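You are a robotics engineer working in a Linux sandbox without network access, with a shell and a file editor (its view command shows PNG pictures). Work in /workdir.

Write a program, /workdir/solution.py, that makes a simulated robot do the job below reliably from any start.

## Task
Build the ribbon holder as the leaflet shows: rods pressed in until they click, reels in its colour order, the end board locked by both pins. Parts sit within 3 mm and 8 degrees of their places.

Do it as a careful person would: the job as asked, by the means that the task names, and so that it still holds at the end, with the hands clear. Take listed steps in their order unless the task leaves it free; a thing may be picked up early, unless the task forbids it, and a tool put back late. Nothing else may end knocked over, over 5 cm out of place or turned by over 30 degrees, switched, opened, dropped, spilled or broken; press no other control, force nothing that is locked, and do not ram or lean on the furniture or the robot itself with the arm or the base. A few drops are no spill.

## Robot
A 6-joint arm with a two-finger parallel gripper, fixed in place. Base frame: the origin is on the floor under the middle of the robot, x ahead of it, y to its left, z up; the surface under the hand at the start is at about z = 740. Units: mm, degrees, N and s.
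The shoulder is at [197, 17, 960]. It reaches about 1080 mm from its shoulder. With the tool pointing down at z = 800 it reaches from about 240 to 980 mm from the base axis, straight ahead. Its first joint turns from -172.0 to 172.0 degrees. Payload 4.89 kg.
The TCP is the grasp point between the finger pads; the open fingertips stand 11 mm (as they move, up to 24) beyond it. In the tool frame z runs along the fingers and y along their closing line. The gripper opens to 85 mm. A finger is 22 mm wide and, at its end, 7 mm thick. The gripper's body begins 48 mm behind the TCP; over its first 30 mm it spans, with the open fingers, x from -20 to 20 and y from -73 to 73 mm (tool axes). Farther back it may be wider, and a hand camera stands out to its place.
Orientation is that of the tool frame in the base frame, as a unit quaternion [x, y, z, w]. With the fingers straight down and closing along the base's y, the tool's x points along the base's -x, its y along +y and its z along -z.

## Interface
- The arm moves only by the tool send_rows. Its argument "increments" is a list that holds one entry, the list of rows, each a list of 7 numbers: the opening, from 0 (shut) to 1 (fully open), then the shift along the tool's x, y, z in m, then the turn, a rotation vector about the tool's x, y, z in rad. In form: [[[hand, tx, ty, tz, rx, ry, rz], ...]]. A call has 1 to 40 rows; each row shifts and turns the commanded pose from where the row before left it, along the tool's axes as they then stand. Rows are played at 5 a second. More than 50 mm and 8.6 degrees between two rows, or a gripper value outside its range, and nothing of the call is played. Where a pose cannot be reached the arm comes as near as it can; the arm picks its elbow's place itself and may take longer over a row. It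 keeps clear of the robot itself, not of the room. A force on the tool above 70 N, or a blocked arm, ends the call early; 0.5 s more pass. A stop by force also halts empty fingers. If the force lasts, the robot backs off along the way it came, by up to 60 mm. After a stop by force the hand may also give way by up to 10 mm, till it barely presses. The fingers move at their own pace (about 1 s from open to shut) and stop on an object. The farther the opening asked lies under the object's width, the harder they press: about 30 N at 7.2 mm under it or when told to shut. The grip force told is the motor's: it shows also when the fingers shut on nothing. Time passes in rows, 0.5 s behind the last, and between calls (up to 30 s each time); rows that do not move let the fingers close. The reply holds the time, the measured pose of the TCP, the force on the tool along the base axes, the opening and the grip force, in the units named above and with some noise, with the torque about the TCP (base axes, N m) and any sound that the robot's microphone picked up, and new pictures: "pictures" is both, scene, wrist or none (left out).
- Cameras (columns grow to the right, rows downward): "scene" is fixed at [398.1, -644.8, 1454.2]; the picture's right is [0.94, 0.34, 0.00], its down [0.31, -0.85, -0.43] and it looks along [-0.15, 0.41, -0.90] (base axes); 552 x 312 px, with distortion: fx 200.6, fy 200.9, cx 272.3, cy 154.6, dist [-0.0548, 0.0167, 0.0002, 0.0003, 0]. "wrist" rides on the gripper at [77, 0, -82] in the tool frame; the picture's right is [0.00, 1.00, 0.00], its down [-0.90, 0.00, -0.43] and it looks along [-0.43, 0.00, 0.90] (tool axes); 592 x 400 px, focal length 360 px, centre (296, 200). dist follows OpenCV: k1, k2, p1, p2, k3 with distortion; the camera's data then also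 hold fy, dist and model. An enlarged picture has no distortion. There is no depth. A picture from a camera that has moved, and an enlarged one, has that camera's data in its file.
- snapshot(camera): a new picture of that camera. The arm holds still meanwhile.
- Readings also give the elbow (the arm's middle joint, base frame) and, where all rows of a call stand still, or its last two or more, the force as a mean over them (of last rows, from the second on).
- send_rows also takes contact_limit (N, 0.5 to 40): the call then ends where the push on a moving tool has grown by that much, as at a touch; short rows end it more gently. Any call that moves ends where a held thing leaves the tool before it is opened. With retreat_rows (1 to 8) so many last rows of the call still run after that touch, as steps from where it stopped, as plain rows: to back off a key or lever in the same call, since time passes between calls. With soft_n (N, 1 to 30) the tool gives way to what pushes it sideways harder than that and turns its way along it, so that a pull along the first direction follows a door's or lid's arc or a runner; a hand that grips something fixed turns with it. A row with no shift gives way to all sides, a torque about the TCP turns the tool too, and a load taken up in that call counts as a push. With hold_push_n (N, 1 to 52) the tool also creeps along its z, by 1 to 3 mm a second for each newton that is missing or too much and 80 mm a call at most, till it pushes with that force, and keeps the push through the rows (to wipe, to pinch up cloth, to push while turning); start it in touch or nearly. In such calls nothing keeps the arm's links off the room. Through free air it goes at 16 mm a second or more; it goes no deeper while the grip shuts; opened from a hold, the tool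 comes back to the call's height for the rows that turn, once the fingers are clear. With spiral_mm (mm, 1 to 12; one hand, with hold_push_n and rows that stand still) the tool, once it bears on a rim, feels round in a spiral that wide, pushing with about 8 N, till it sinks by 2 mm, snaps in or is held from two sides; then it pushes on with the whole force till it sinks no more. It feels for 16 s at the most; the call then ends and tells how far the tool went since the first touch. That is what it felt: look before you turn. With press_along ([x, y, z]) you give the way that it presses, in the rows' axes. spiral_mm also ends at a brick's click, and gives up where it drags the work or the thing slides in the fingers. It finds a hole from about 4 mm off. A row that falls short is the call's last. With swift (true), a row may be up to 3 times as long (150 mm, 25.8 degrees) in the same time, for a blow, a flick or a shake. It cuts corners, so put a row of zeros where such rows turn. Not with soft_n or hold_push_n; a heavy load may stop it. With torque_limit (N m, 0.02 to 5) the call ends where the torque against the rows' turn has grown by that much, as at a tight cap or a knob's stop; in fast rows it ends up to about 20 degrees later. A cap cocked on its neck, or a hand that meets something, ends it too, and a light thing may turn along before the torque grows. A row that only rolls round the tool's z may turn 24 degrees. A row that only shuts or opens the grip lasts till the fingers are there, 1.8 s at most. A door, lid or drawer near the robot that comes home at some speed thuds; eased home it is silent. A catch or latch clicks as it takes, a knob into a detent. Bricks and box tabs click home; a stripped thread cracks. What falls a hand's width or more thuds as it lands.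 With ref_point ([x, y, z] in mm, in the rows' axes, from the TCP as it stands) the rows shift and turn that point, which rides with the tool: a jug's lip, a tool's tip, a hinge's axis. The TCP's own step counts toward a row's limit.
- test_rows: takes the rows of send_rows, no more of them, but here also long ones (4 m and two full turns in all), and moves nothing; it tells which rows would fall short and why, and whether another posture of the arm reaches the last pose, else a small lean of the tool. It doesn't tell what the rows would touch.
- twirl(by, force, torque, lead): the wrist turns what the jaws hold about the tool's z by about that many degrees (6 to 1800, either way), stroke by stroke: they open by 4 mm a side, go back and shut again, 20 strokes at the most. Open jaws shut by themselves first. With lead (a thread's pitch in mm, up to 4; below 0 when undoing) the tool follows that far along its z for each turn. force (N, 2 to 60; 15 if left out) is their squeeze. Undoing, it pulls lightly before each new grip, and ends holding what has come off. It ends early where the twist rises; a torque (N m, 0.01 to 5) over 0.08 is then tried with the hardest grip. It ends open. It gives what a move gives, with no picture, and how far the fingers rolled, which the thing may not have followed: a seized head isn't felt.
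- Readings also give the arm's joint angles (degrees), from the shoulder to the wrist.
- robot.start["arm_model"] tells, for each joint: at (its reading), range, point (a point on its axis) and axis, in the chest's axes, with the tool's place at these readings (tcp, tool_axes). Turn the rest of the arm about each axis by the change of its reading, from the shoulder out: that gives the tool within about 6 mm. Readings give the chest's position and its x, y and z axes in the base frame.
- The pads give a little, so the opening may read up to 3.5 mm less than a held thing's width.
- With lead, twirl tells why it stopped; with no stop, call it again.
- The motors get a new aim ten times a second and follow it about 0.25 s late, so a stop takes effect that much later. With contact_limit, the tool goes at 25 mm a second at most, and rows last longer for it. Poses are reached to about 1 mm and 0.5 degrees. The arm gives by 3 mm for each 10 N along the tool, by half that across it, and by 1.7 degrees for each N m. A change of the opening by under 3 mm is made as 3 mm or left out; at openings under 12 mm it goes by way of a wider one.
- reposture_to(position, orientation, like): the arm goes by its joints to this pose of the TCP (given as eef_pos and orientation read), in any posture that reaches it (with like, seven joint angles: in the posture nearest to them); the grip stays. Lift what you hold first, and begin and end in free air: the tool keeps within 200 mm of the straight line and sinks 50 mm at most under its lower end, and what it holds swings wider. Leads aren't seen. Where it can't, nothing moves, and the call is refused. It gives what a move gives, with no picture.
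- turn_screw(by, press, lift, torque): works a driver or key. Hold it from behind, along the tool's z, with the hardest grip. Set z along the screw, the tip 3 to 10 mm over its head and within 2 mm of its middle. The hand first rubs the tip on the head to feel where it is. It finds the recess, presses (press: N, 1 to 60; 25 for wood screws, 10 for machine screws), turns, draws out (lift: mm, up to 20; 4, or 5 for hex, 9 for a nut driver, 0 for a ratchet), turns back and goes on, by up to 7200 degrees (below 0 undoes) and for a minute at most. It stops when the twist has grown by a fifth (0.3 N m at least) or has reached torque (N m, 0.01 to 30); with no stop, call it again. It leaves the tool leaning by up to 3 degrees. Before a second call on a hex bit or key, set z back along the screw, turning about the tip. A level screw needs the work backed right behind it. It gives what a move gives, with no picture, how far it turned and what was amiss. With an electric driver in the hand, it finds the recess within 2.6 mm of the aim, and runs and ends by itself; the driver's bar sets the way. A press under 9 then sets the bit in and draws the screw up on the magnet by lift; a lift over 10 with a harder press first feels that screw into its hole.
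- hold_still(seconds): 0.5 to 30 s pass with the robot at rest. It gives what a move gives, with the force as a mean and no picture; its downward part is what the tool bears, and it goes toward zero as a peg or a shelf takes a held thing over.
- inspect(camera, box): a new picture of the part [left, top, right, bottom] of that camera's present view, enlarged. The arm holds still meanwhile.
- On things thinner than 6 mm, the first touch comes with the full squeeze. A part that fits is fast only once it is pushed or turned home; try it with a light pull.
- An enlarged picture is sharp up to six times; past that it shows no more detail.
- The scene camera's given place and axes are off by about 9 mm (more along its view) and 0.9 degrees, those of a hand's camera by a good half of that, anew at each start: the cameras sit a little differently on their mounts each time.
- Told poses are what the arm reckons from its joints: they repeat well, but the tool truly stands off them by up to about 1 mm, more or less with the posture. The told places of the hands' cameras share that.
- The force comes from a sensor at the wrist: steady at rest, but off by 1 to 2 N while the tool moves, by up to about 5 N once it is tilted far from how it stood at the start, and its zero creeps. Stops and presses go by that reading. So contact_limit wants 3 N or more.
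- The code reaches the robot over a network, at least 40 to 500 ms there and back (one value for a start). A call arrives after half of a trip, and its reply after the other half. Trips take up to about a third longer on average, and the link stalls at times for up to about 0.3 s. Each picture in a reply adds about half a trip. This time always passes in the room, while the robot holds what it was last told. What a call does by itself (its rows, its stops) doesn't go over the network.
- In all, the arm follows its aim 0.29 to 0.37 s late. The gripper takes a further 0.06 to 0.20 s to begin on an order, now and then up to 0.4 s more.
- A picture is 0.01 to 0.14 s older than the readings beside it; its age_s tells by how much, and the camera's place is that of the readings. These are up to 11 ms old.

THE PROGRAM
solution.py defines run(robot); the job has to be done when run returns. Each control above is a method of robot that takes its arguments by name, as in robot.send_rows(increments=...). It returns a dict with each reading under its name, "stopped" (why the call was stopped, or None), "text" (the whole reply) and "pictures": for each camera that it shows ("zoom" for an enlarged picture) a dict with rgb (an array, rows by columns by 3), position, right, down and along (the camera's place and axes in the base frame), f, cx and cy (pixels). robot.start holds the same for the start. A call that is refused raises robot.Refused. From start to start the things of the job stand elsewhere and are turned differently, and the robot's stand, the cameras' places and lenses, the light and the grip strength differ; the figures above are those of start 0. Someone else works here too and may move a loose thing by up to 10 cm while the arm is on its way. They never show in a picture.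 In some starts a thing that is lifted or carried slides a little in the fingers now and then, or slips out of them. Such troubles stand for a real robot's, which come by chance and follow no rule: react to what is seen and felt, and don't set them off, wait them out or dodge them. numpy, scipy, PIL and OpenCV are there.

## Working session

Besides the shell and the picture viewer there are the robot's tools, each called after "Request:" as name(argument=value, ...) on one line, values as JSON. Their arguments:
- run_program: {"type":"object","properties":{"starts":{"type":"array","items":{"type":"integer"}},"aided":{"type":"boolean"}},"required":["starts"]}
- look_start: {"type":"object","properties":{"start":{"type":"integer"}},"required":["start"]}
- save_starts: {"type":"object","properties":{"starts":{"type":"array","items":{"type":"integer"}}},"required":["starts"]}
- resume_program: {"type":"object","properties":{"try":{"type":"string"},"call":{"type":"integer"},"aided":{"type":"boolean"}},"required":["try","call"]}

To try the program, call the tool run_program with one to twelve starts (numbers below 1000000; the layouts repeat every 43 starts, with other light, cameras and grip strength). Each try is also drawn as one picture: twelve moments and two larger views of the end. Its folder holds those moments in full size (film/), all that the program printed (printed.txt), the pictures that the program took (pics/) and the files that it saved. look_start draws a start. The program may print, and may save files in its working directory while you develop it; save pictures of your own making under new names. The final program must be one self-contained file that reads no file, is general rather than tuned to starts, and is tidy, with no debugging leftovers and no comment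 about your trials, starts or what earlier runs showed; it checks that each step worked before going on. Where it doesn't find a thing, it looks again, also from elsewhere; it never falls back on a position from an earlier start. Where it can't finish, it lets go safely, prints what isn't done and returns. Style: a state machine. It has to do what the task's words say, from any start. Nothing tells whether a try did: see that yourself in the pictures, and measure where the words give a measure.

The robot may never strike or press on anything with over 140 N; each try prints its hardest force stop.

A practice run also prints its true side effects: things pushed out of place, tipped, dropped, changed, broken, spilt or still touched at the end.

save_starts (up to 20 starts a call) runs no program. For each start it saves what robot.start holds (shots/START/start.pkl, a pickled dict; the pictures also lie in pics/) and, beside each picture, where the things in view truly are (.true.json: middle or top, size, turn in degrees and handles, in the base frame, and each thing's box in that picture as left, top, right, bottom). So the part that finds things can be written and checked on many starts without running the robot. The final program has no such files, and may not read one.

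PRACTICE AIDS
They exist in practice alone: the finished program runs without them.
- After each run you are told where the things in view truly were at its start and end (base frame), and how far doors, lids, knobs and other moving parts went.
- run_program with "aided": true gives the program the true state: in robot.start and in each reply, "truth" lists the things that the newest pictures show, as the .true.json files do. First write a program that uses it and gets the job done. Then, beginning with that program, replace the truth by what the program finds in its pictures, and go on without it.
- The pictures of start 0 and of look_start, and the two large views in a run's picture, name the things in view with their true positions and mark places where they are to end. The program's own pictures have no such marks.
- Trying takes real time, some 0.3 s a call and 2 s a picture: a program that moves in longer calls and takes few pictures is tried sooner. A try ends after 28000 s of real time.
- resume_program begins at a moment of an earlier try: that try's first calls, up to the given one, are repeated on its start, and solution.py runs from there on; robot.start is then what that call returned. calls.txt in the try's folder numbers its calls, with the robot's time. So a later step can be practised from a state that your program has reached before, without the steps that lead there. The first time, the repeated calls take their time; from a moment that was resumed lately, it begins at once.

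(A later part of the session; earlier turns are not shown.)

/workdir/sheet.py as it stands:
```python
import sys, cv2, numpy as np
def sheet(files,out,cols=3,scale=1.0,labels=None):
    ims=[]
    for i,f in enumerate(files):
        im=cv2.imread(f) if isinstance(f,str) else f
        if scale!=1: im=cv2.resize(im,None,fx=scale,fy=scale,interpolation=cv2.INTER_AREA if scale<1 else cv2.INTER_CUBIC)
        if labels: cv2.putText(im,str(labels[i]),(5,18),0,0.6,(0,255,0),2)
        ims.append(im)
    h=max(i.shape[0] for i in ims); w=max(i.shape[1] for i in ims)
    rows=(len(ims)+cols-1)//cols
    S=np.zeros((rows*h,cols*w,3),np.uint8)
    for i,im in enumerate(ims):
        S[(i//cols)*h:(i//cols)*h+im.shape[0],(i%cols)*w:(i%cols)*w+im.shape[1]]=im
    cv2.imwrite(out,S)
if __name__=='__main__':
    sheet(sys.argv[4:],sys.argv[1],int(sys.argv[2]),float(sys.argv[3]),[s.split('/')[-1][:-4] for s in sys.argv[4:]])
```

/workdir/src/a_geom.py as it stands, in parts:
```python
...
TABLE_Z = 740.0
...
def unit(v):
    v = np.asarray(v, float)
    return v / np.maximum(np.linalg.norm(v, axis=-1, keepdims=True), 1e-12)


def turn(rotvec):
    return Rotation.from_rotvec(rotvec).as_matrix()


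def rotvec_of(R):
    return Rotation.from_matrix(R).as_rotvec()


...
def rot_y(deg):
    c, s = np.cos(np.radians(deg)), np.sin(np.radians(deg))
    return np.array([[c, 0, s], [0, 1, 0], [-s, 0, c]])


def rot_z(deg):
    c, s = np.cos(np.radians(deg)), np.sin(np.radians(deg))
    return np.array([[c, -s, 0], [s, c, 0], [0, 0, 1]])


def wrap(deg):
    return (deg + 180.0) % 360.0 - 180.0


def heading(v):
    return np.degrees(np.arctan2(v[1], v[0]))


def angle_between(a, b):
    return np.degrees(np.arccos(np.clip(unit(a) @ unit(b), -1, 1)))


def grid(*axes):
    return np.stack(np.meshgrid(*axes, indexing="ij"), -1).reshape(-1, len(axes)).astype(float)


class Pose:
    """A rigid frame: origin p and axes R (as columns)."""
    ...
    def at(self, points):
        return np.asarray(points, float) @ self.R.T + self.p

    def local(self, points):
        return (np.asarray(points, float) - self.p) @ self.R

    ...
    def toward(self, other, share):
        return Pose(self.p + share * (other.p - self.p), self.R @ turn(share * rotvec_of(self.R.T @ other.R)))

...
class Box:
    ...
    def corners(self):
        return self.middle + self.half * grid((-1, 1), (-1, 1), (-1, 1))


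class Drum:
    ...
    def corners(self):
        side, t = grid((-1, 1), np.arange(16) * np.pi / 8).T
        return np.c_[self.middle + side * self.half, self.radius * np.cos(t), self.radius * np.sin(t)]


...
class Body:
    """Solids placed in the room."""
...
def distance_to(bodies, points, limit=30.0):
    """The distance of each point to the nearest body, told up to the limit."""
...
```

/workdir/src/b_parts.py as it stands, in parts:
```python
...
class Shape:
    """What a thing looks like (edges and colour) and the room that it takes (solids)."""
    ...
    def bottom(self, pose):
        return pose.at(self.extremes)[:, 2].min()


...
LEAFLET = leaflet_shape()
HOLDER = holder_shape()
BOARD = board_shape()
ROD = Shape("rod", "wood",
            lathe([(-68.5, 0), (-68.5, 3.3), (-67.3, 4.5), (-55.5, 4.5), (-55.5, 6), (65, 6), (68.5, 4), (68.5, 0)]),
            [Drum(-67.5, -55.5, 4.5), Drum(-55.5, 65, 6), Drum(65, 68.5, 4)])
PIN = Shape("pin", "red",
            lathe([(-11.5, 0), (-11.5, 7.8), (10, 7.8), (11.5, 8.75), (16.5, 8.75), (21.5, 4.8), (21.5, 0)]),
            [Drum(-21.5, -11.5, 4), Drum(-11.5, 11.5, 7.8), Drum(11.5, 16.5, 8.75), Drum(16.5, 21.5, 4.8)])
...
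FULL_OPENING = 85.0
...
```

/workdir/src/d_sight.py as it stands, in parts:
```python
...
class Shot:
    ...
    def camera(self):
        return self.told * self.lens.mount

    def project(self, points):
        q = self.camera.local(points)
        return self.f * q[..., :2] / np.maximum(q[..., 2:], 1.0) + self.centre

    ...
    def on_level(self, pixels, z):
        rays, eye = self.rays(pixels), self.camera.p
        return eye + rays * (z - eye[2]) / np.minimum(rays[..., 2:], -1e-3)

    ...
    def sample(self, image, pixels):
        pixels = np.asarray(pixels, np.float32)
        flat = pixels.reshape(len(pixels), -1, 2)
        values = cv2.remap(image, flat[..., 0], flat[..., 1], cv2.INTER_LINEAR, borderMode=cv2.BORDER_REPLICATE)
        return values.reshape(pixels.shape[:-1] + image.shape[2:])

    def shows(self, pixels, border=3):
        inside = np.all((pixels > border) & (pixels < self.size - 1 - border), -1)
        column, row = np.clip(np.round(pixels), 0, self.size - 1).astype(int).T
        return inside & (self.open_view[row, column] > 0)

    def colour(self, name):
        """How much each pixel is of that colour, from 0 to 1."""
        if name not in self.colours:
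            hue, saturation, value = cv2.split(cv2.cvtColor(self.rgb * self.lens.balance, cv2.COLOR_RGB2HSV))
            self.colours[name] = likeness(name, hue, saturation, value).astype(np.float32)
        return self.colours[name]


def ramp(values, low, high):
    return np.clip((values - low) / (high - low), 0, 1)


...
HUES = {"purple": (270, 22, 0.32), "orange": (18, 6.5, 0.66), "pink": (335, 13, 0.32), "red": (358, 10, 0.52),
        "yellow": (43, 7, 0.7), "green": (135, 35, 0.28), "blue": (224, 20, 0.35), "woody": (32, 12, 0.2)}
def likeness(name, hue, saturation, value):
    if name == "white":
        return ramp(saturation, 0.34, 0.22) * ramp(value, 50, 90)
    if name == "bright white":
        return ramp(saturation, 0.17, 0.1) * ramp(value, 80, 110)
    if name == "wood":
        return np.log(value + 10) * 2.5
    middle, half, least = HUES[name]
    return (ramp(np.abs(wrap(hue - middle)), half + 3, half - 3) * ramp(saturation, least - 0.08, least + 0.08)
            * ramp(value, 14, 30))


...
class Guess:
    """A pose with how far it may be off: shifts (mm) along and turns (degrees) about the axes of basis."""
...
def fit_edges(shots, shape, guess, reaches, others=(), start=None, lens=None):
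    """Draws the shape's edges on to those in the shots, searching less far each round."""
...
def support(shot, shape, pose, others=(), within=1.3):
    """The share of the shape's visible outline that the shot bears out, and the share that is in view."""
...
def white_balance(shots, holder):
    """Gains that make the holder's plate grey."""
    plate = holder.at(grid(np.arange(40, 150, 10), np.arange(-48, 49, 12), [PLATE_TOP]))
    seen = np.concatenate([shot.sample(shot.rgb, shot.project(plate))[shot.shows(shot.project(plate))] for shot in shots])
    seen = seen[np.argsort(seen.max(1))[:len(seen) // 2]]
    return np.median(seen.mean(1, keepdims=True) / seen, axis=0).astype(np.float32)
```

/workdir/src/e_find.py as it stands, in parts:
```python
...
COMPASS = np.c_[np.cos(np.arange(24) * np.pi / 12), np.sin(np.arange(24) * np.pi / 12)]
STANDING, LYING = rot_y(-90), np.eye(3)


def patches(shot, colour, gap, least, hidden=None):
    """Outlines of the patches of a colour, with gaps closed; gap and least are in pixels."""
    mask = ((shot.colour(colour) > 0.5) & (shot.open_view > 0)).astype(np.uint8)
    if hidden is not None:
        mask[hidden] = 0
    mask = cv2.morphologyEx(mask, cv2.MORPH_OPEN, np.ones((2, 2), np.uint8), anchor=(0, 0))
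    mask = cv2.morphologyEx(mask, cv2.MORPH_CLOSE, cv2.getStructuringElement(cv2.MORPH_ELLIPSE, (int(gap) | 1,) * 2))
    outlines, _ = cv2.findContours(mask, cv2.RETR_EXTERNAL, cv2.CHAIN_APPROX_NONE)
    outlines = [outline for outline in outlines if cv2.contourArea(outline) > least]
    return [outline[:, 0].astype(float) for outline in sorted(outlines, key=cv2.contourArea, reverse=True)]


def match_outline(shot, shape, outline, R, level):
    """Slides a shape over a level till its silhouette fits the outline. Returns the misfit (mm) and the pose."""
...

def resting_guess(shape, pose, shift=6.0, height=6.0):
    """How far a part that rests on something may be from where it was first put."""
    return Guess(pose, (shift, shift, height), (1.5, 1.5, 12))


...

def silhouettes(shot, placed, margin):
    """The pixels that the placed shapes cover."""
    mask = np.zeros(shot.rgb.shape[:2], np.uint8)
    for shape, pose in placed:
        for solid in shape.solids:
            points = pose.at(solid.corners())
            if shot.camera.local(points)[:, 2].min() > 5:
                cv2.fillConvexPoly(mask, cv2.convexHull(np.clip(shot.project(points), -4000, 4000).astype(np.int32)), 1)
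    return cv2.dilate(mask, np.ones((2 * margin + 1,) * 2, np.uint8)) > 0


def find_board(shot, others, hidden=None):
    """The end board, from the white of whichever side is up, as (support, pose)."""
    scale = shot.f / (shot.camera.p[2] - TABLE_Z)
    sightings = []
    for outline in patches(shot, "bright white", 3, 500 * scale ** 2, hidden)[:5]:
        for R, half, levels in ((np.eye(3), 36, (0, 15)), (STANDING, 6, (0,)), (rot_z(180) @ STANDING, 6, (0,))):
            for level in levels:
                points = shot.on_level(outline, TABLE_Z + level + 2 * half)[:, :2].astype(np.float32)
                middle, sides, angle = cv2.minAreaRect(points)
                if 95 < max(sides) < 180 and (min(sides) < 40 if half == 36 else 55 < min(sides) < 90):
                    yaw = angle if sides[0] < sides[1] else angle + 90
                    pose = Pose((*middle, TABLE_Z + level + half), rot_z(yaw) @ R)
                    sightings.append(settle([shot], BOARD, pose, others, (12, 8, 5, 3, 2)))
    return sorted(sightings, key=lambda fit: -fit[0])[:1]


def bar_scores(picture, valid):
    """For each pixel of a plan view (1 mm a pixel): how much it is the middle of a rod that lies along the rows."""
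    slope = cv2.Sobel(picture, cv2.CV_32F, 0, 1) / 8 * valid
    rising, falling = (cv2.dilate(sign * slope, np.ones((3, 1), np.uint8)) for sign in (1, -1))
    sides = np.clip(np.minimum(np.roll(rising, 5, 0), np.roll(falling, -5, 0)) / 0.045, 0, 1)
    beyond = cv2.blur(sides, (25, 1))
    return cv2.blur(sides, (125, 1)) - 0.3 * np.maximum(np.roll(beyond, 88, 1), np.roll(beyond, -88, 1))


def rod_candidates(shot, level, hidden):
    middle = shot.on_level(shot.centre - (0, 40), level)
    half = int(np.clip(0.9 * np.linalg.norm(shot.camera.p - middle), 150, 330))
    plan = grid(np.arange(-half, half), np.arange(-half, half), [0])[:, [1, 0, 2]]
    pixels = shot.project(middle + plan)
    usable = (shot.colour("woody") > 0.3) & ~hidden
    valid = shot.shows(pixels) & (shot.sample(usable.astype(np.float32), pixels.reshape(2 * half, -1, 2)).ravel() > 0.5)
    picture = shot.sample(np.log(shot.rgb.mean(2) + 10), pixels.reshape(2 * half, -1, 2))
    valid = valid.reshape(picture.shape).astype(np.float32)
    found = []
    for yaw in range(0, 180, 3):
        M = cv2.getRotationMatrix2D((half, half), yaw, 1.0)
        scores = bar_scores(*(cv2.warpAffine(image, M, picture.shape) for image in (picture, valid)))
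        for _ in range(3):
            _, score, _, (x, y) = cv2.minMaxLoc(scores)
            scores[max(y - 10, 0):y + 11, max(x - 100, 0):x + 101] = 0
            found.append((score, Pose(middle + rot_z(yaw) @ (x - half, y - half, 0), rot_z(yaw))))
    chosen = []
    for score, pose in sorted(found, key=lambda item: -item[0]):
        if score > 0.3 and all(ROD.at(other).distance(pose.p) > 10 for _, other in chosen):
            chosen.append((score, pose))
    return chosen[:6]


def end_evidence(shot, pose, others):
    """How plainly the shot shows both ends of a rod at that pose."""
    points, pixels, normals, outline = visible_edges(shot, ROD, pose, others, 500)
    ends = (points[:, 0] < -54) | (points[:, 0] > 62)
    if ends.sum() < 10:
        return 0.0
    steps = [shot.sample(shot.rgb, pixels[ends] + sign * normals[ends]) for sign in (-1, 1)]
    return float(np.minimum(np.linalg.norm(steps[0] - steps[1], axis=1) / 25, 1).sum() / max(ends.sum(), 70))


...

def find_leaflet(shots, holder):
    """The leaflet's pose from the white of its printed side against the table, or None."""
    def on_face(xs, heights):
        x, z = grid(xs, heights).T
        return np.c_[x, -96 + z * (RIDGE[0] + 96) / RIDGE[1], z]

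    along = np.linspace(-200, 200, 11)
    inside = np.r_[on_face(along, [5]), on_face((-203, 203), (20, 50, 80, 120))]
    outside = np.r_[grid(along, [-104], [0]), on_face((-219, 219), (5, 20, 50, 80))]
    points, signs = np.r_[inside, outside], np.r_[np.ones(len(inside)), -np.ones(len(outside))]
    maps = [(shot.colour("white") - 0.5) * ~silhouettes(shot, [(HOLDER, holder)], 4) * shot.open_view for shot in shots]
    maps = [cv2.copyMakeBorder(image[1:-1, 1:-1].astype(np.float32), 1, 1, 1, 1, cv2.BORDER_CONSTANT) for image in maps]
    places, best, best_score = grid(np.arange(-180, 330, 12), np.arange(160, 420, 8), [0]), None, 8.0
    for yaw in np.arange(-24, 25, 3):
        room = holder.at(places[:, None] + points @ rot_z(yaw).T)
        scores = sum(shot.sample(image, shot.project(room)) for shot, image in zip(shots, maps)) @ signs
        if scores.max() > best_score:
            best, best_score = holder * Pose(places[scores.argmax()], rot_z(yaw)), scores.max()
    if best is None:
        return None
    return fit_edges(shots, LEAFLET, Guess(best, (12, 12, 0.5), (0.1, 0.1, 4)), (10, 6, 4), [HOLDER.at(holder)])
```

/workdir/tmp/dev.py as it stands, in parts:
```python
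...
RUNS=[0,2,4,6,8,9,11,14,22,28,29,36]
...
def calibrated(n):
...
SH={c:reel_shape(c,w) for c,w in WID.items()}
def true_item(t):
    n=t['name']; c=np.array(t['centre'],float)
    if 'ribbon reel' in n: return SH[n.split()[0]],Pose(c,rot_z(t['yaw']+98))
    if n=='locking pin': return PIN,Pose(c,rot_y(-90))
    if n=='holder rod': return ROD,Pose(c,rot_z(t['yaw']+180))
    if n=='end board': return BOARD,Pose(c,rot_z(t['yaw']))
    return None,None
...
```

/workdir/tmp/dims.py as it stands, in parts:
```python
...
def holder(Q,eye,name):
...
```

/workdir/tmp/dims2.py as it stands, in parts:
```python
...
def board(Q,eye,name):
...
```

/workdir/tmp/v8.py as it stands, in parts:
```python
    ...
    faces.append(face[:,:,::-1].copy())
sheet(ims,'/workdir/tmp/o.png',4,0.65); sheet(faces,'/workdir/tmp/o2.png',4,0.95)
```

View /workdir/runs/014_start0/film.png

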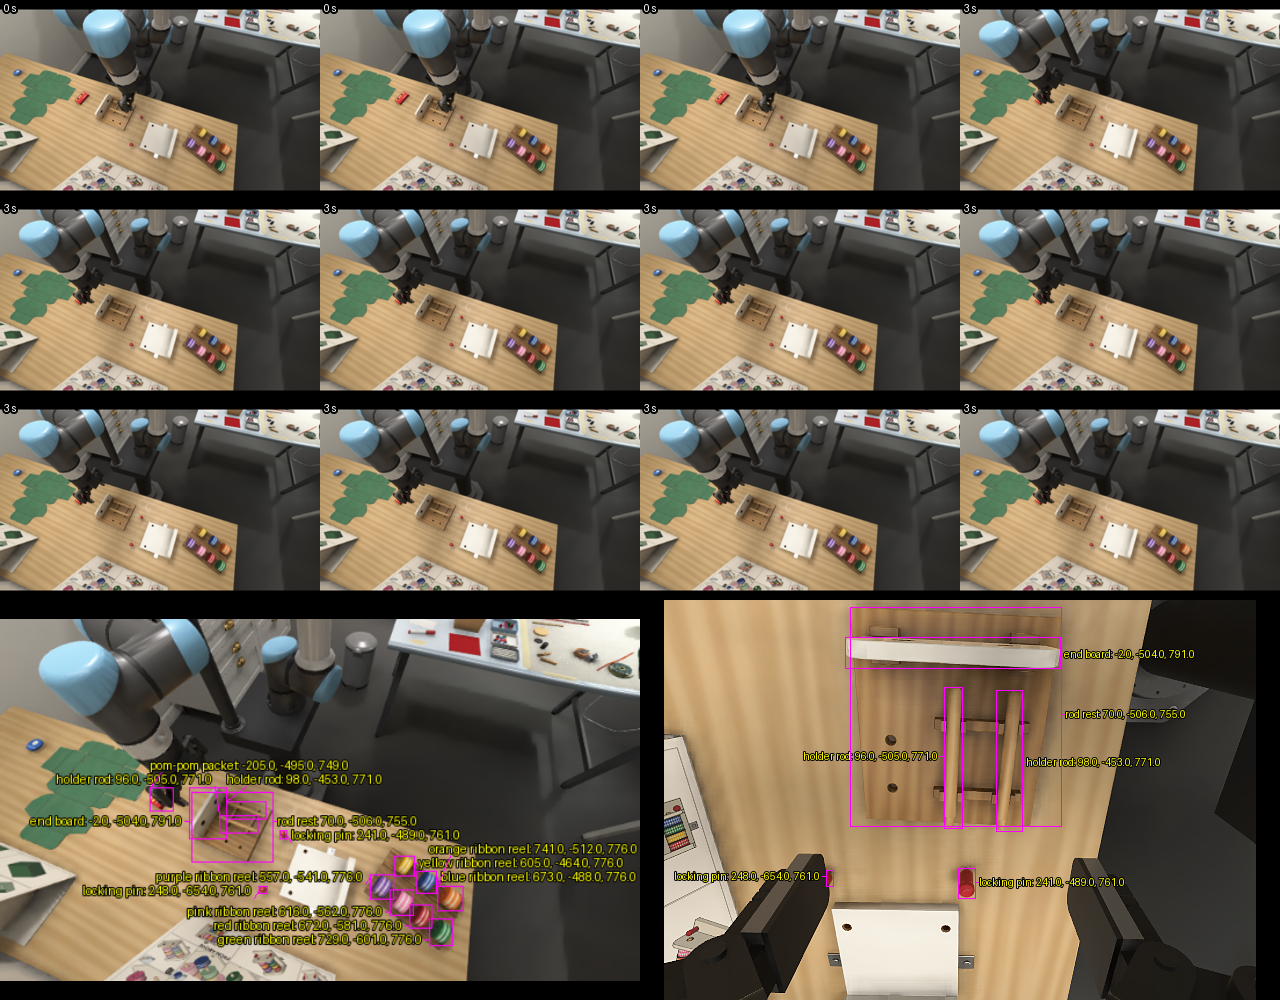

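```bash
cd /workdir && cat > src/c_arm.py <<'EOF'


# ---------------------------------------------------------------- the arm

class Kinematics:
    """Tells from the arm's model whether, and with which joint angles, a pose is reached."""

    JOINTS = [0, 1, 3, 4, 5, 6]
    SPARE = np.array([[4, 4, 14, 6, 8, 4], [4, 4, 5, 6, 8, 4]])

    def __init__(self, start):
        model = start["arm_model"]
        chest = Pose(start["chest position"], np.array(start["chest axes"], float).T)
        self.at = np.array(model["at"], float)[self.JOINTS]
        self.points = chest.at(np.array(model["point"], float)[self.JOINTS])
        self.axes = unit(np.array(model["axis"], float)[self.JOINTS] @ chest.R.T)
        self.tool = chest * Pose(model["tcp"], np.array(model["tool_axes"], float).T)
        low, high = np.array(model["range"], float)[self.JOINTS].T
        self.low, self.high = low + self.SPARE[0], high - self.SPARE[1]
        self.centre = self.points[0] * (1, 1, 0)

    def forward(self, angles):
        R, p, points, axes = np.eye(3), np.zeros(3), [], []
        for point, axis, step in zip(self.points, self.axes, turn(self.axes * np.radians(angles - self.at)[:, None])):
            points.append(R @ point + p)
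            axes.append(R @ axis)
            R, p = R @ step, p + R @ (point - step @ point)
        return Pose(p, R) * self.tool, np.array(points), np.array(axes)

    def solve(self, goal):
        """Joint angles for a tool pose, in the arm's usual posture, or None where it is out of reach."""
        swing = wrap(heading(goal.p - self.centre) - heading(self.tool.p - self.centre))
        roll = heading(goal.R[:, 1]) - heading(self.tool.R[:, 1])
        angles = self.at + (swing, 0, 0, 0, 0, swing - roll)
        for _ in range(20):
            pose, points, axes = self.forward(angles)
            error = np.r_[goal.p - pose.p, 300 * rotvec_of(goal.R @ pose.R.T)]
            if np.linalg.norm(error) < 1.0:
                angles[[0, 5]] = wrap(angles[[0, 5]])
                return angles if np.all((angles >= self.low) & (angles <= self.high)) else None
            J = np.c_[np.cross(axes, pose.p - points), 300 * axes].T
            step = np.degrees(np.linalg.solve(J.T @ J + 25 * np.eye(6), J.T @ error))
            angles += step * min(1.0, 20.0 / np.abs(step).max())
        return None

    def links(self, angles):
        """Points along the middle of the forearm and the wrist."""
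        elbow, first, second, third = self.forward(angles)[1][2:]
        return np.r_[np.linspace(elbow, first, 8), np.linspace(first, second, 4), np.linspace(second, third, 3)]


class Bumped(Exception):
    """A move through free air ended early."""


class Slipped(Exception):
    """The held part has left the fingers."""


class Arm:
    """Turns poses into rows and keeps track of the commanded pose."""

    def __init__(self, robot):
        self.robot = robot
        self.kinematics = Kinematics(robot.start)
        self.read(robot.start)
        self.aim, self.agreed = self.pose, 1
        self.opening = min(self.width, FULL_OPENING)
        self.held_width = None

    def read(self, reply):
        self.reply = reply
        self.pose = Pose(reply["eef_pos"], Rotation.from_quat(reply["orientation"]).as_matrix())
        self.width = float(reply["gripper_width"])
        self.force = np.array(reply["ft_force"], float)
        self.stopped = reply.get("stopped")
        self.heard = " ".join(line for line in reply["text"].splitlines() if line.startswith("heard"))

    def steps(self, start, goal, pace):
        distance, angle = start.gap(goal)
        count = int(np.ceil(max(distance / pace, angle / 7.5, 1e-6)))
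        return [start.toward(goal, (k + 1) / count) for k in range(count)]

    def rows(self, poses):
        rows = [np.r_[self.opening / FULL_OPENING, here.local(there.p) / 1000, rotvec_of(here.R.T @ there.R)]
                for here, there in zip([self.aim] + poses, poses)]
        return [np.round(rows, 7).tolist()]

    def allows(self, poses):
        """Asks the robot whether it can follow the poses without meeting itself."""
        poses = [pose for before, pose in zip([None] + poses, poses) if pose is not before]
        poses = [poses[k] for k in np.unique(np.linspace(len(poses) - 1, 0, 40).round().astype(int))]
        try:
            return not self.robot.test_rows(increments=self.rows(poses)).get("would fall short")
        except self.robot.Refused:
            return False

    def play(self, poses, rest=0, pictures="none", **options):
        """Sends one row for each pose. Returns False where the robot stopped early."""
        poses = list(poses) + [poses[-1]] * rest
        for first in range(0, len(poses), 40):
            batch, last = poses[first:first + 40], first + 40 >= len(poses)
            self.read(self.robot.send_rows(increments=self.rows(batch), pictures=pictures if last else "none", **options))
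            short = self.stopped or "out of reach" in self.reply["text"]
            self.aim, self.agreed = (self.pose, 1) if short else (batch[-1], self.agreed)
            if self.held_width is not None and self.width < self.held_width - 5.5:
                self.held_width = None
                raise Slipped()
            if short:
                return False
        return True

    def glide(self, poses, rest=0, pictures="none"):
        """Goes through free air."""
        if not self.play(poses, rest, pictures):
            raise Bumped()
        self.agreed += 1
        distance, angle = self.aim.gap(self.pose)
        self.aim = self.aim.toward(self.pose, 1.0 if distance > 3 or angle > 2 else max(1.0 / self.agreed, 0.2))

    def move(self, *waypoints, pace=20.0, rest=0, pictures="none"):
        """Goes through free air along straight lines, pausing at the corners."""
        poses, here = [], self.aim
        for goal in waypoints:
            poses += [here] * (2 if poses else 0) + self.steps(here, goal, pace)
            here = goal
        self.glide(poses, rest, pictures)

    def swing(self, start, goal, pace):
        """Poses from start to goal that pass round the base and turn the hand the way its joint allows."""
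        centre = self.kinematics.centre
        a, b = start.p - centre, goal.p - centre
        sweep = wrap(heading(b) - heading(a))
        yaw = wrap(heading(goal.R[:, 1]) - heading(start.R[:, 1]))
        first, last = self.kinematics.solve(start), self.kinematics.solve(goal)
        if first is not None and last is not None:
            allowed = (last[0] - first[0]) - (last[5] - first[5])
            yaw = allowed + wrap(yaw - allowed)
        level = Pose(goal.p, rot_z(-yaw) @ goal.R)
        distance, tilt = start.gap(level)
        round_base = np.hypot(*(a + b)[:2]) / 2 < 380 and abs(sweep) > 30
        if round_base:
            distance += np.radians(abs(sweep)) * np.hypot(*b[:2]) / 2
        count = int(np.ceil(max(distance / pace, np.hypot(tilt, yaw) / 7.5, 1e-6)))
        poses = []
        for share in np.arange(1, count + 1) / count:
            pose = start.toward(level, share)
            if round_base:
                pose.p = centre + rot_z(sweep * share) @ (a + share * (rot_z(-sweep) @ b - a))
            poses.append(Pose(pose.p, rot_z(yaw * share) @ pose.R))
        return poses

    def feel(self, goal, limit, pace=5.0, pictures="none", **options):
        """Goes slowly straight to goal. Returns False where it met something first."""
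        start = self.aim
        if self.play(self.steps(start, goal, pace), 0, pictures, contact_limit=limit, **options):
            return True
        if "on the row's line" in (self.stopped or ""):
            way = goal.p - start.p
            self.aim = start.toward(goal, (self.pose.p - start.p) @ way / max(way @ way, 1e-6))
        return False

    def grip(self, opening, pictures="none"):
        self.opening, self.held_width = float(np.clip(opening, 0, FULL_OPENING)), None
        self.play([self.aim], 1, pictures)
EOF
python3 - <<'EOF'
s=open('/workdir/src/e_find.py').read()
a=s.index('def end_evidence'); b=s.index('def find_leaflet')
s=s[:a]+'''def centre_rod(shot, pose):
    """Shifts a rod along itself to where the shot shows its sides."""
    strip = pose.at(grid(np.arange(-14, 15), np.arange(-120, 121), [0])[:, [1, 0, 2]])
    picture = shot.sample(np.log(shot.rgb.mean(2) + 10), shot.project(strip).reshape(29, -1, 2))
    sides = (bar_sides(picture, 1.0)[13:16].max(0) - 0.5) * shot.shows(shot.project(strip)).reshape(29, -1)[14]
    pattern = np.r_[-np.ones(12), np.zeros(6), np.ones(125), np.zeros(6), -np.ones(12)]
    scores = np.correlate(sides, pattern, "valid")
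    return pose * Pose((np.flatnonzero(scores > scores.max() - 0.7).mean() - len(scores) // 2, 0, 0))


def find_rods(shot, hidden):
    """Rods, each as if on its rest and as if on the table, as (score, pose)."""
    sightings = []
    for score, pose in rod_candidates(shot, TABLE_Z + 26, hidden):
        pixels = shot.project(pose.at([(-60, 0, 0), (60, 0, 0)]))
        for height in (31, 6):
            a, b = shot.on_level(pixels, TABLE_Z + height)
            sightings.append((score, centre_rod(shot, Pose((a + b) / 2, rot_z(heading(b - a))))))
    return sightings


'''+s[b:]
a=s.index('def bar_scores'); b=s.index('def rod_candidates')
s=s[:a]+'''def bar_sides(picture, valid):
    """For each pixel of a plan view (1 mm a pixel): how much it darkens 5 mm to both sides, across the rows."""
    slope = cv2.Sobel(picture, cv2.CV_32F, 0, 1) / 8 * valid
    rising, falling = (cv2.dilate(sign * slope, np.ones((3, 1), np.uint8)) for sign in (1, -1))
    return np.clip(np.minimum(np.roll(rising, 5, 0), np.roll(falling, -5, 0)) / 0.045, 0, 1)


'''+s[b:]
s=s.replace('''        scores = bar_scores(*(cv2.warpAffine(image, M, picture.shape) for image in (picture, valid)))
''','''        sides = bar_sides(*(cv2.warpAffine(image, M, picture.shape) for image in (picture, valid)))
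        beyond = cv2.blur(sides, (25, 1))
        scores = cv2.blur(sides, (125, 1)) - 0.4 * np.maximum(np.roll(beyond, 88, 1), np.roll(beyond, -88, 1))
''')
s=s.replace("if score > 0.3 and all(ROD.at(other).distance(pose.p) > 10 for _, other in chosen):","if score > 0.55 and all(ROD.at(other).distance(pose.p) > 10 for _, other in chosen):").replace("return chosen[:6]","return chosen[:4]")
s=s.replace('shot.colour("woody")','shot.colour("wood")')
a=s.index('def resting_guess'); b=s.index('def silhouettes')
s=s[:a]+'''def borne_out(shot, shape, pose, others):
    """How well the shot bears the pose out (0 to 1), and how much that counts (0 where it is out of view)."""
    share, in_view = support(shot, shape, pose, others)
    return share, float(ramp(in_view, 0.15, 0.5))


def settle(shots, shape, pose, others, reaches=(6, 4, 3, 2)):
    """Fits a part that rests on something to the shots."""
    height = 6.0 if len(shots) > 1 or shape.kind in ("reel", "board") else 0.5
    if shape.kind == "rod":
        return fit_edges(shots, shape, Guess(pose, (0.5, 6, height), (0.1, 0.3, 4), pose.R), reaches, others)
    return fit_edges(shots, shape, Guess(pose, (6, 6, height), (1.0, 1.0, 12)), reaches, others)


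def sighting(shot, shape, pose, others, reaches=(6, 4, 3, 2)):
    pose = settle([shot], shape, pose, others, reaches)
    return np.prod(borne_out(shot, shape, pose, others)), pose


def find_round(shot, shape, others, hidden):
    """Reels or pins of the shape's colour, on end or on their side, as (support, pose)."""
    half, radius = shape.corners[:, 0].max(), shape.corners[:, 1].max()
    scale = shot.f / (shot.camera.p[2] - TABLE_Z - radius)
    gap, sweep = (5, 180) if shape.kind == "reel" else (1, 360)
    sightings = []
    for outline in patches(shot, shape.colour, gap * scale, 0.6 * (radius * scale) ** 2, hidden)[:4]:
        for attitudes in ([(STANDING, half + 2)], [(rot_z(yaw), radius + 5) for yaw in range(0, sweep, 12)]):
            misfit, pose = min((match_outline(shot, shape, outline, R, TABLE_Z + height) for R, height in attitudes),
                               key=lambda fit: fit[0])
            if misfit < 0.15 * radius + 0.8:
                sightings.append(sighting(shot, shape, pose, others))
    return sightings


'''+s[b:]
s=s.replace("sightings.append(settle([shot], BOARD, pose, others, (12, 8, 5, 3, 2)))","sightings.append(sighting(shot, BOARD, pose, others, (12, 8, 5, 3, 2)))")
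s=s.replace("def find_board(shot, others, hidden=None):","def find_board(shot, others, hidden):").replace("return sorted(sightings, key=lambda fit: -fit[0])[:1]","return sightings")
s=s.replace("def patches(shot, colour, gap, least, hidden=None):","def patches(shot, colour, gap, least, hidden):").replace('''(shot.open_view > 0)).astype(np.uint8)
    if hidden is not None:
        mask[hidden] = 0
''','''(shot.open_view > 0) & ~hidden).astype(np.uint8)
''')
s=s.replace("STANDING, LYING = rot_y(-90), np.eye(3)","STANDING = rot_y(-90)")
open('/workdir/src/e_find.py','w').write(s)
s=open('/workdir/src/d_sight.py').read()
s=s.replace('''    if name == "wood":
        return np.log(value + 10) * 2.5
''','').replace('"woody"','"wood"')
open('/workdir/src/d_sight.py','w').write(s)
EOF
cat > src/f_room.py <<'EOF'


# ---------------------------------------------------------------- what is where

REST_SOLIDS = [Box((-100, -88, 0), (100, 88, 15)), Box((0, -70, 0), (13, 16, 31)), Box((-69, -70, 0), (-56, 16, 31)),
               Box((56, -68, 0), (88, -42, 28)), Box((56, 42, 0), (88, 68, 28))]


class Thing:
    """A part that has been seen, with the shots that show it where it now is."""

    def __init__(self, shape, pose, shots=()):
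        self.shape, self.pose, self.shots = shape, pose, list(shots)

    @property
    def body(self):
        return self.shape.at(self.pose)


class Room:
    """The holder, the leaflet, the rest and the parts, as last seen."""

    def __init__(self, holder):
        self.holder, self.leaflet, self.rest = holder, None, None
        self.loose, self.mounted = [], []

    def bodies(self, without=None):
        bodies = [HOLDER.at(self.holder)] + [thing.body for thing in self.loose + self.mounted if thing is not without]
        bodies += [LEAFLET.at(self.leaflet)] if self.leaflet else []
        return bodies + ([Body(REST_SOLIDS, self.rest)] if self.rest else [])

    def note_rest(self, board):
        """The rest is known from the board that stands in its slot."""
        if board.R[2, 2] > 0.95 and BOARD.bottom(board) > TABLE_Z + 8:
            R = rot_z(heading(board.R[:, 0]) + (0 if board.R[:, 0] @ self.holder.R[:, 0] > 0 else 180))
            self.rest = Pose((*board.p[:2], TABLE_Z), R) * Pose((-72, 0, 0))

    def sightings(self, shot, shape):
        """Poses at which the shot may show a part of that shape that is not yet accounted for."""
        known = [(thing.shape, thing.pose) for thing in self.loose + self.mounted
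                 if thing.shape.colour == shape.colour or shape.kind == "rod"]
        known += [(HOLDER, self.holder)] * (shape.kind == "board")
        hidden = silhouettes(shot, known, 3)
        printed = silhouettes(shot, [(LEAFLET, self.leaflet)] if self.leaflet else [], 2)
        if shape.kind == "rod":
            found = find_rods(shot, hidden | printed)
        elif shape.kind == "board":
            found = find_board(shot, self.bodies(), hidden | printed)
        else:
            found = find_round(shot, shape, self.bodies(), hidden | printed)
        return [pose for share, pose in sorted(found, key=lambda item: -item[0]) if share > 0.45]

    def discover(self, shape, shots):
        """Adds the part of that shape that the shots bear out best, if there is one, to the loose ones."""
        others, best, best_score = self.bodies(), None, 0.15
        candidates = [(shot, pose) for shot in shots for pose in self.sightings(shot, shape)]
        tried = []
        for first, pose in sorted(candidates, key=lambda item: np.linalg.norm(item[0].camera.p - item[1].p)):
            if any(np.linalg.norm(pose.p - other.p) < 7 and abs(pose.R[:, 0] @ other.R[:, 0]) > 0.95 for other in tried):
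                continue
            showing = [shot for shot in shots if borne_out(shot, shape, pose, others)[1] > 0]
            pose = settle(showing or [first], shape, pose, others, (8, 6, 4, 3, 2))
            tried.append(pose)
            verdicts = [borne_out(shot, shape, pose, others) for shot in showing]
            score = sum((share - 0.45) * weight for share, weight in verdicts)
            score -= 0.1 * len(verdicts) * (shape.kind == "pin" and pose.R[2, 0] < 0.7)
            if score > best_score and -5 < shape.bottom(pose) - TABLE_Z < 90:
                best_score = score
                best = Thing(shape, pose, [shot for shot, (share, _) in zip(showing, verdicts) if share > 0.5])
        if best is not None:
            self.loose.append(best)
        return best

    def confirm(self, thing, shot):
        """Refines a part's pose with a new shot. Returns False where the shot does not show it there."""
        others = self.bodies(thing)
        near = sorted(thing.shots, key=lambda old: np.linalg.norm(old.camera.p - thing.pose.p))
        shots = near[:3] + [shot]
        pose = settle(shots, thing.shape, thing.pose, others, (10, 6, 4, 3, 2))
        if thing.shape.kind == "rod":
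            pose = centre_rod(shot, pose)
        if np.prod(borne_out(shot, thing.shape, pose, others)) < 0.5:
            return False
        thing.pose, thing.shots = pose, shots
        return True


def clearance(bodies, points):
    """The least distance from the points to the bodies and the table."""
    return min(distance_to(bodies, points).min(), points[..., 2].min() - TABLE_Z)
EOF
cat > tmp/v10.py <<'EOF'
exec(open('/workdir/tmp/dev.py').read())
np.set_printoptions(suppress=True,linewidth=150)
for n in RUNS:
    sh,lens,H,things=calibrated(n)
    lens.balance=white_balance([s for s in sh if s.tag in('cal','work')],H)
    items=[true_item(t) for t in things]; items=[i for i in items if i[0] is not None]
    room=Room(H); use=[s for s in sh if s.tag in('find','cal','survey')]
    room.leaflet=find_leaflet(use,H)
    use=[s for s in sh if s.tag in('find','survey')]
    out=[];t0=time.time()
    for shp in [BOARD]+list(SH.values())+[PIN,PIN,ROD,ROD]:
        t=room.discover(shp,use)
        if t is None: out.append(f'{shp.kind}:NONE'); continue
        if shp is BOARD: room.note_rest(t.pose)
        mine=[p for a,p in items if a is shp]
        d=[np.linalg.norm(t.pose.p-p.p) for p in mine]; p=mine[int(np.argmin(d))]
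        ang=angle_between(t.pose.R[:,0],p.R[:,0]); ang=min(ang,180-ang)
        out.append(f'{shp.kind[:2]}{len(t.shots)} {min(d):.0f}/{ang:.0f}'+(str(p.local(t.pose.p).round()) if shp is ROD else ''))
    print(n,f'{time.time()-t0:.0f}s',' '.join(out))
EOF
python3 tmp/v10.py
```

```text
0 9s bo1 2/0 re4 1/1 reel:NONE re4 1/0 re3 15/38 reel:NONE re2 2/1 re4 2/1 pi3 3/0 pi2 1/1 rod:NONE rod:NONE
2 9s bo2 1/0 reel:NONE reel:NONE reel:NONE reel:NONE reel:NONE re1 4/1 re2 2/0 pi4 1/1 pi3 1/1 rod:NONE rod:NONE
4 8s bo2 3/1 reel:NONE reel:NONE reel:NONE reel:NONE reel:NONE reel:NONE re2 2/1 pi2 2/1 pi2 7/89 rod:NONE rod:NONE
6 8s bo1 3/1 reel:NONE reel:NONE reel:NONE reel:NONE reel:NONE re2 3/2 re2 8/1 pi2 4/1 pi2 4/1 ro2 59/3[-27. -49. -19.] rod:NONE
8 9s bo2 1/1 re3 14/0 reel:NONE reel:NONE re3 2/0 reel:NONE re2 1/0 re3 1/0 pi2 1/1 pi2 1/1 rod:NONE rod:NONE
9 7s bo1 2/0 reel:NONE reel:NONE reel:NONE re3 13/28 reel:NONE re2 8/1 re3 5/1 pi3 1/1 pi1 3/1 rod:NONE rod:NONE
11 8s bo1 3/0 reel:NONE reel:NONE reel:NONE reel:NONE reel:NONE re1 7/1 re3 7/1 pi3 2/1 pi2 3/1 rod:NONE rod:NONE
14 8s bo2 1/0 reel:NONE reel:NONE reel:NONE re3 3/1 reel:NONE re2 1/1 re3 2/1 pi2 0/1 pi2 1/1 rod:NONE rod:NONE
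22 8s bo2 3/0 re2 2/1 reel:NONE re3 2/1 re2 1/3 reel:NONE re2 3/1 re3 2/1 pi3 2/2 pi2 2/1 rod:NONE rod:NONE
28 7s bo1 0/1 re2 3/1 reel:NONE reel:NONE reel:NONE reel:NONE re1 9/0 re2 4/2 pi2 2/1 pi2 1/2 rod:NONE rod:NONE
29 8s bo2 1/1 re3 3/1 reel:NONE re3 1/0 re3 0/0 reel:NONE re3 2/1 re3 1/0 pi3 1/0 pi2 1/1 rod:NONE rod:NONE
36 8s bo1 1/1 reel:NONE reel:NONE reel:NONE reel:NONE reel:NONE re2 2/0 re4 2/0 pi2 2/1 pi2 2/1 rod:NONE rod:NONE
```

```bash
cd /workdir && python3 - <<'EOF'
s=open('/workdir/src/d_sight.py').read()
s=s.replace('''    middle, half, least = HUES[name]
''','''    if name == "pale wood":
        return 2.5 * np.log(value + 10) + 3 * likeness("wood", hue, saturation, value)
    middle, half, least = HUES[name]
''')
open('/workdir/src/d_sight.py','w').write(s)
s=open('/workdir/src/b_parts.py').read()
s=s.replace('Shape("rod", "wood",','Shape("rod", "pale wood",')
open('/workdir/src/b_parts.py','w').write(s)
EOF
cat > tmp/v11.py <<'EOF'
exec(open('/workdir/tmp/dev.py').read())
np.set_printoptions(suppress=True,linewidth=150)
ims=[]
for n in (4,2):
    sh,lens,H,things=calibrated(n)
    lens.balance=white_balance([s for s in sh if s.tag in('cal','work')],H)
    items=[true_item(t) for t in things]; items=[i for i in items if i[0] is not None]
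    s=[s for s in sh if s.tag=='survey'][0]
    im=cv2.resize(s.raw[...,::-1],None,fx=3,fy=3,interpolation=cv2.INTER_CUBIC)
    for shape in SH.values():
        p=[p for a,p in items if a is shape][0]
        scale=s.f/(s.camera.p[2]-TABLE_Z-27); hid=np.zeros(s.rgb.shape[:2],bool)
        outl=patches(s,shape.colour,5*scale,0.6*(27*scale)**2,hid)
        for o in outl: cv2.polylines(im,[(o*3+1).astype(np.int32)],True,(0,255,0))
        print(n,shape.colour,len(outl),[round(match_outline(s,shape,o,p.R,776)[0],1) for o in outl],np.round(borne_out(s,shape,settle([s],shape,p,[]),[]),2),[(round(a,2),(b.p-p.p).round()) for a,b in find_round(s,shape,[],hid)])
    c=s.project(H.at((-200,-50,30))).astype(int)*3
    ims.append(im[max(c[1]-400,0):c[1]+400,max(c[0]-380,0):c[0]+380])
sheet(ims,'/workdir/tmp/o.png',2)
EOF
python3 tmp/v11.py
```

```text
4 purple 1 [np.float64(3.0)] [0.83 1.  ] [(np.float64(0.27), array([ -0., -13., -17.])), (np.float64(0.63), array([  0., -15.,   2.]))]
4 orange 1 [np.float64(2.7)] [0.81 1.  ] [(np.float64(0.47), array([ -0.,  -7., -13.])), (np.float64(0.42), array([  0., -13.,  -5.]))]
4 pink 1 [np.float64(2.8)] [0.88 1.  ] [(np.float64(0.5), array([  1., -11., -16.])), (np.float64(0.29), array([  2., -10.,  -8.]))]
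4 red 1 [np.float64(2.3)] [0.82 1.  ] [(np.float64(0.47), array([  1.,  -2., -19.])), (np.float64(0.55), array([  2.,  -3., -12.]))]
4 yellow 1 [np.float64(2.6)] [0.83 1.  ] [(np.float64(0.28), array([ -3.,  -6., -17.])), (np.float64(0.35), array([ -2.,  -9., -10.]))]
4 green 1 [np.float64(1.0)] [0.73 1.  ] [(np.float64(0.66), array([  0.,  10., -13.])), (np.float64(0.7), array([ 1.,  3., -4.]))]
4 blue 1 [np.float64(0.6)] [0.87 1.  ] [(np.float64(0.45), array([ -6.,   6., -18.])), (np.float64(0.87), array([-1.,  2., -2.]))]
2 purple 1 [np.float64(3.0)] [0.8 1. ] [(np.float64(0.34), array([ -9.,   1., -20.])), (np.float64(0.28), array([-12.,   0., -12.]))]
2 orange 1 [np.float64(2.7)] [0.8 1. ] [(np.float64(0.49), array([ -3.,   3., -18.])), (np.float64(0.41), array([-16.,  -1.,  -4.]))]
2 pink 1 [np.float64(2.9)] [0.82 1.  ] [(np.float64(0.48), array([ -8.,   0., -19.])), (np.float64(0.38), array([ -9.,   2., -14.]))]
2 red 1 [np.float64(2.3)] [0.71 1.  ] [(np.float64(0.5), array([  4.,   4., -23.])), (np.float64(0.48), array([ -3.,   2., -14.]))]
2 yellow 1 [np.float64(2.7)] [0.77 1.  ] [(np.float64(0.26), array([ -2.,  10., -25.])), (np.float64(0.35), array([-11.,   1.,  -8.]))]
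2 green 1 [np.float64(1.0)] [0.68 1.  ] [(np.float64(0.49), array([ 14.,   5., -15.])), (np.float64(0.68), array([ 3.,  2., -3.]))]
2 blue 1 [np.float64(0.7)] [0.89 1.  ] [(np.float64(0.52), array([  8.,  11., -22.])), (np.float64(0.87), array([ 0.,  1., -2.]))]
```

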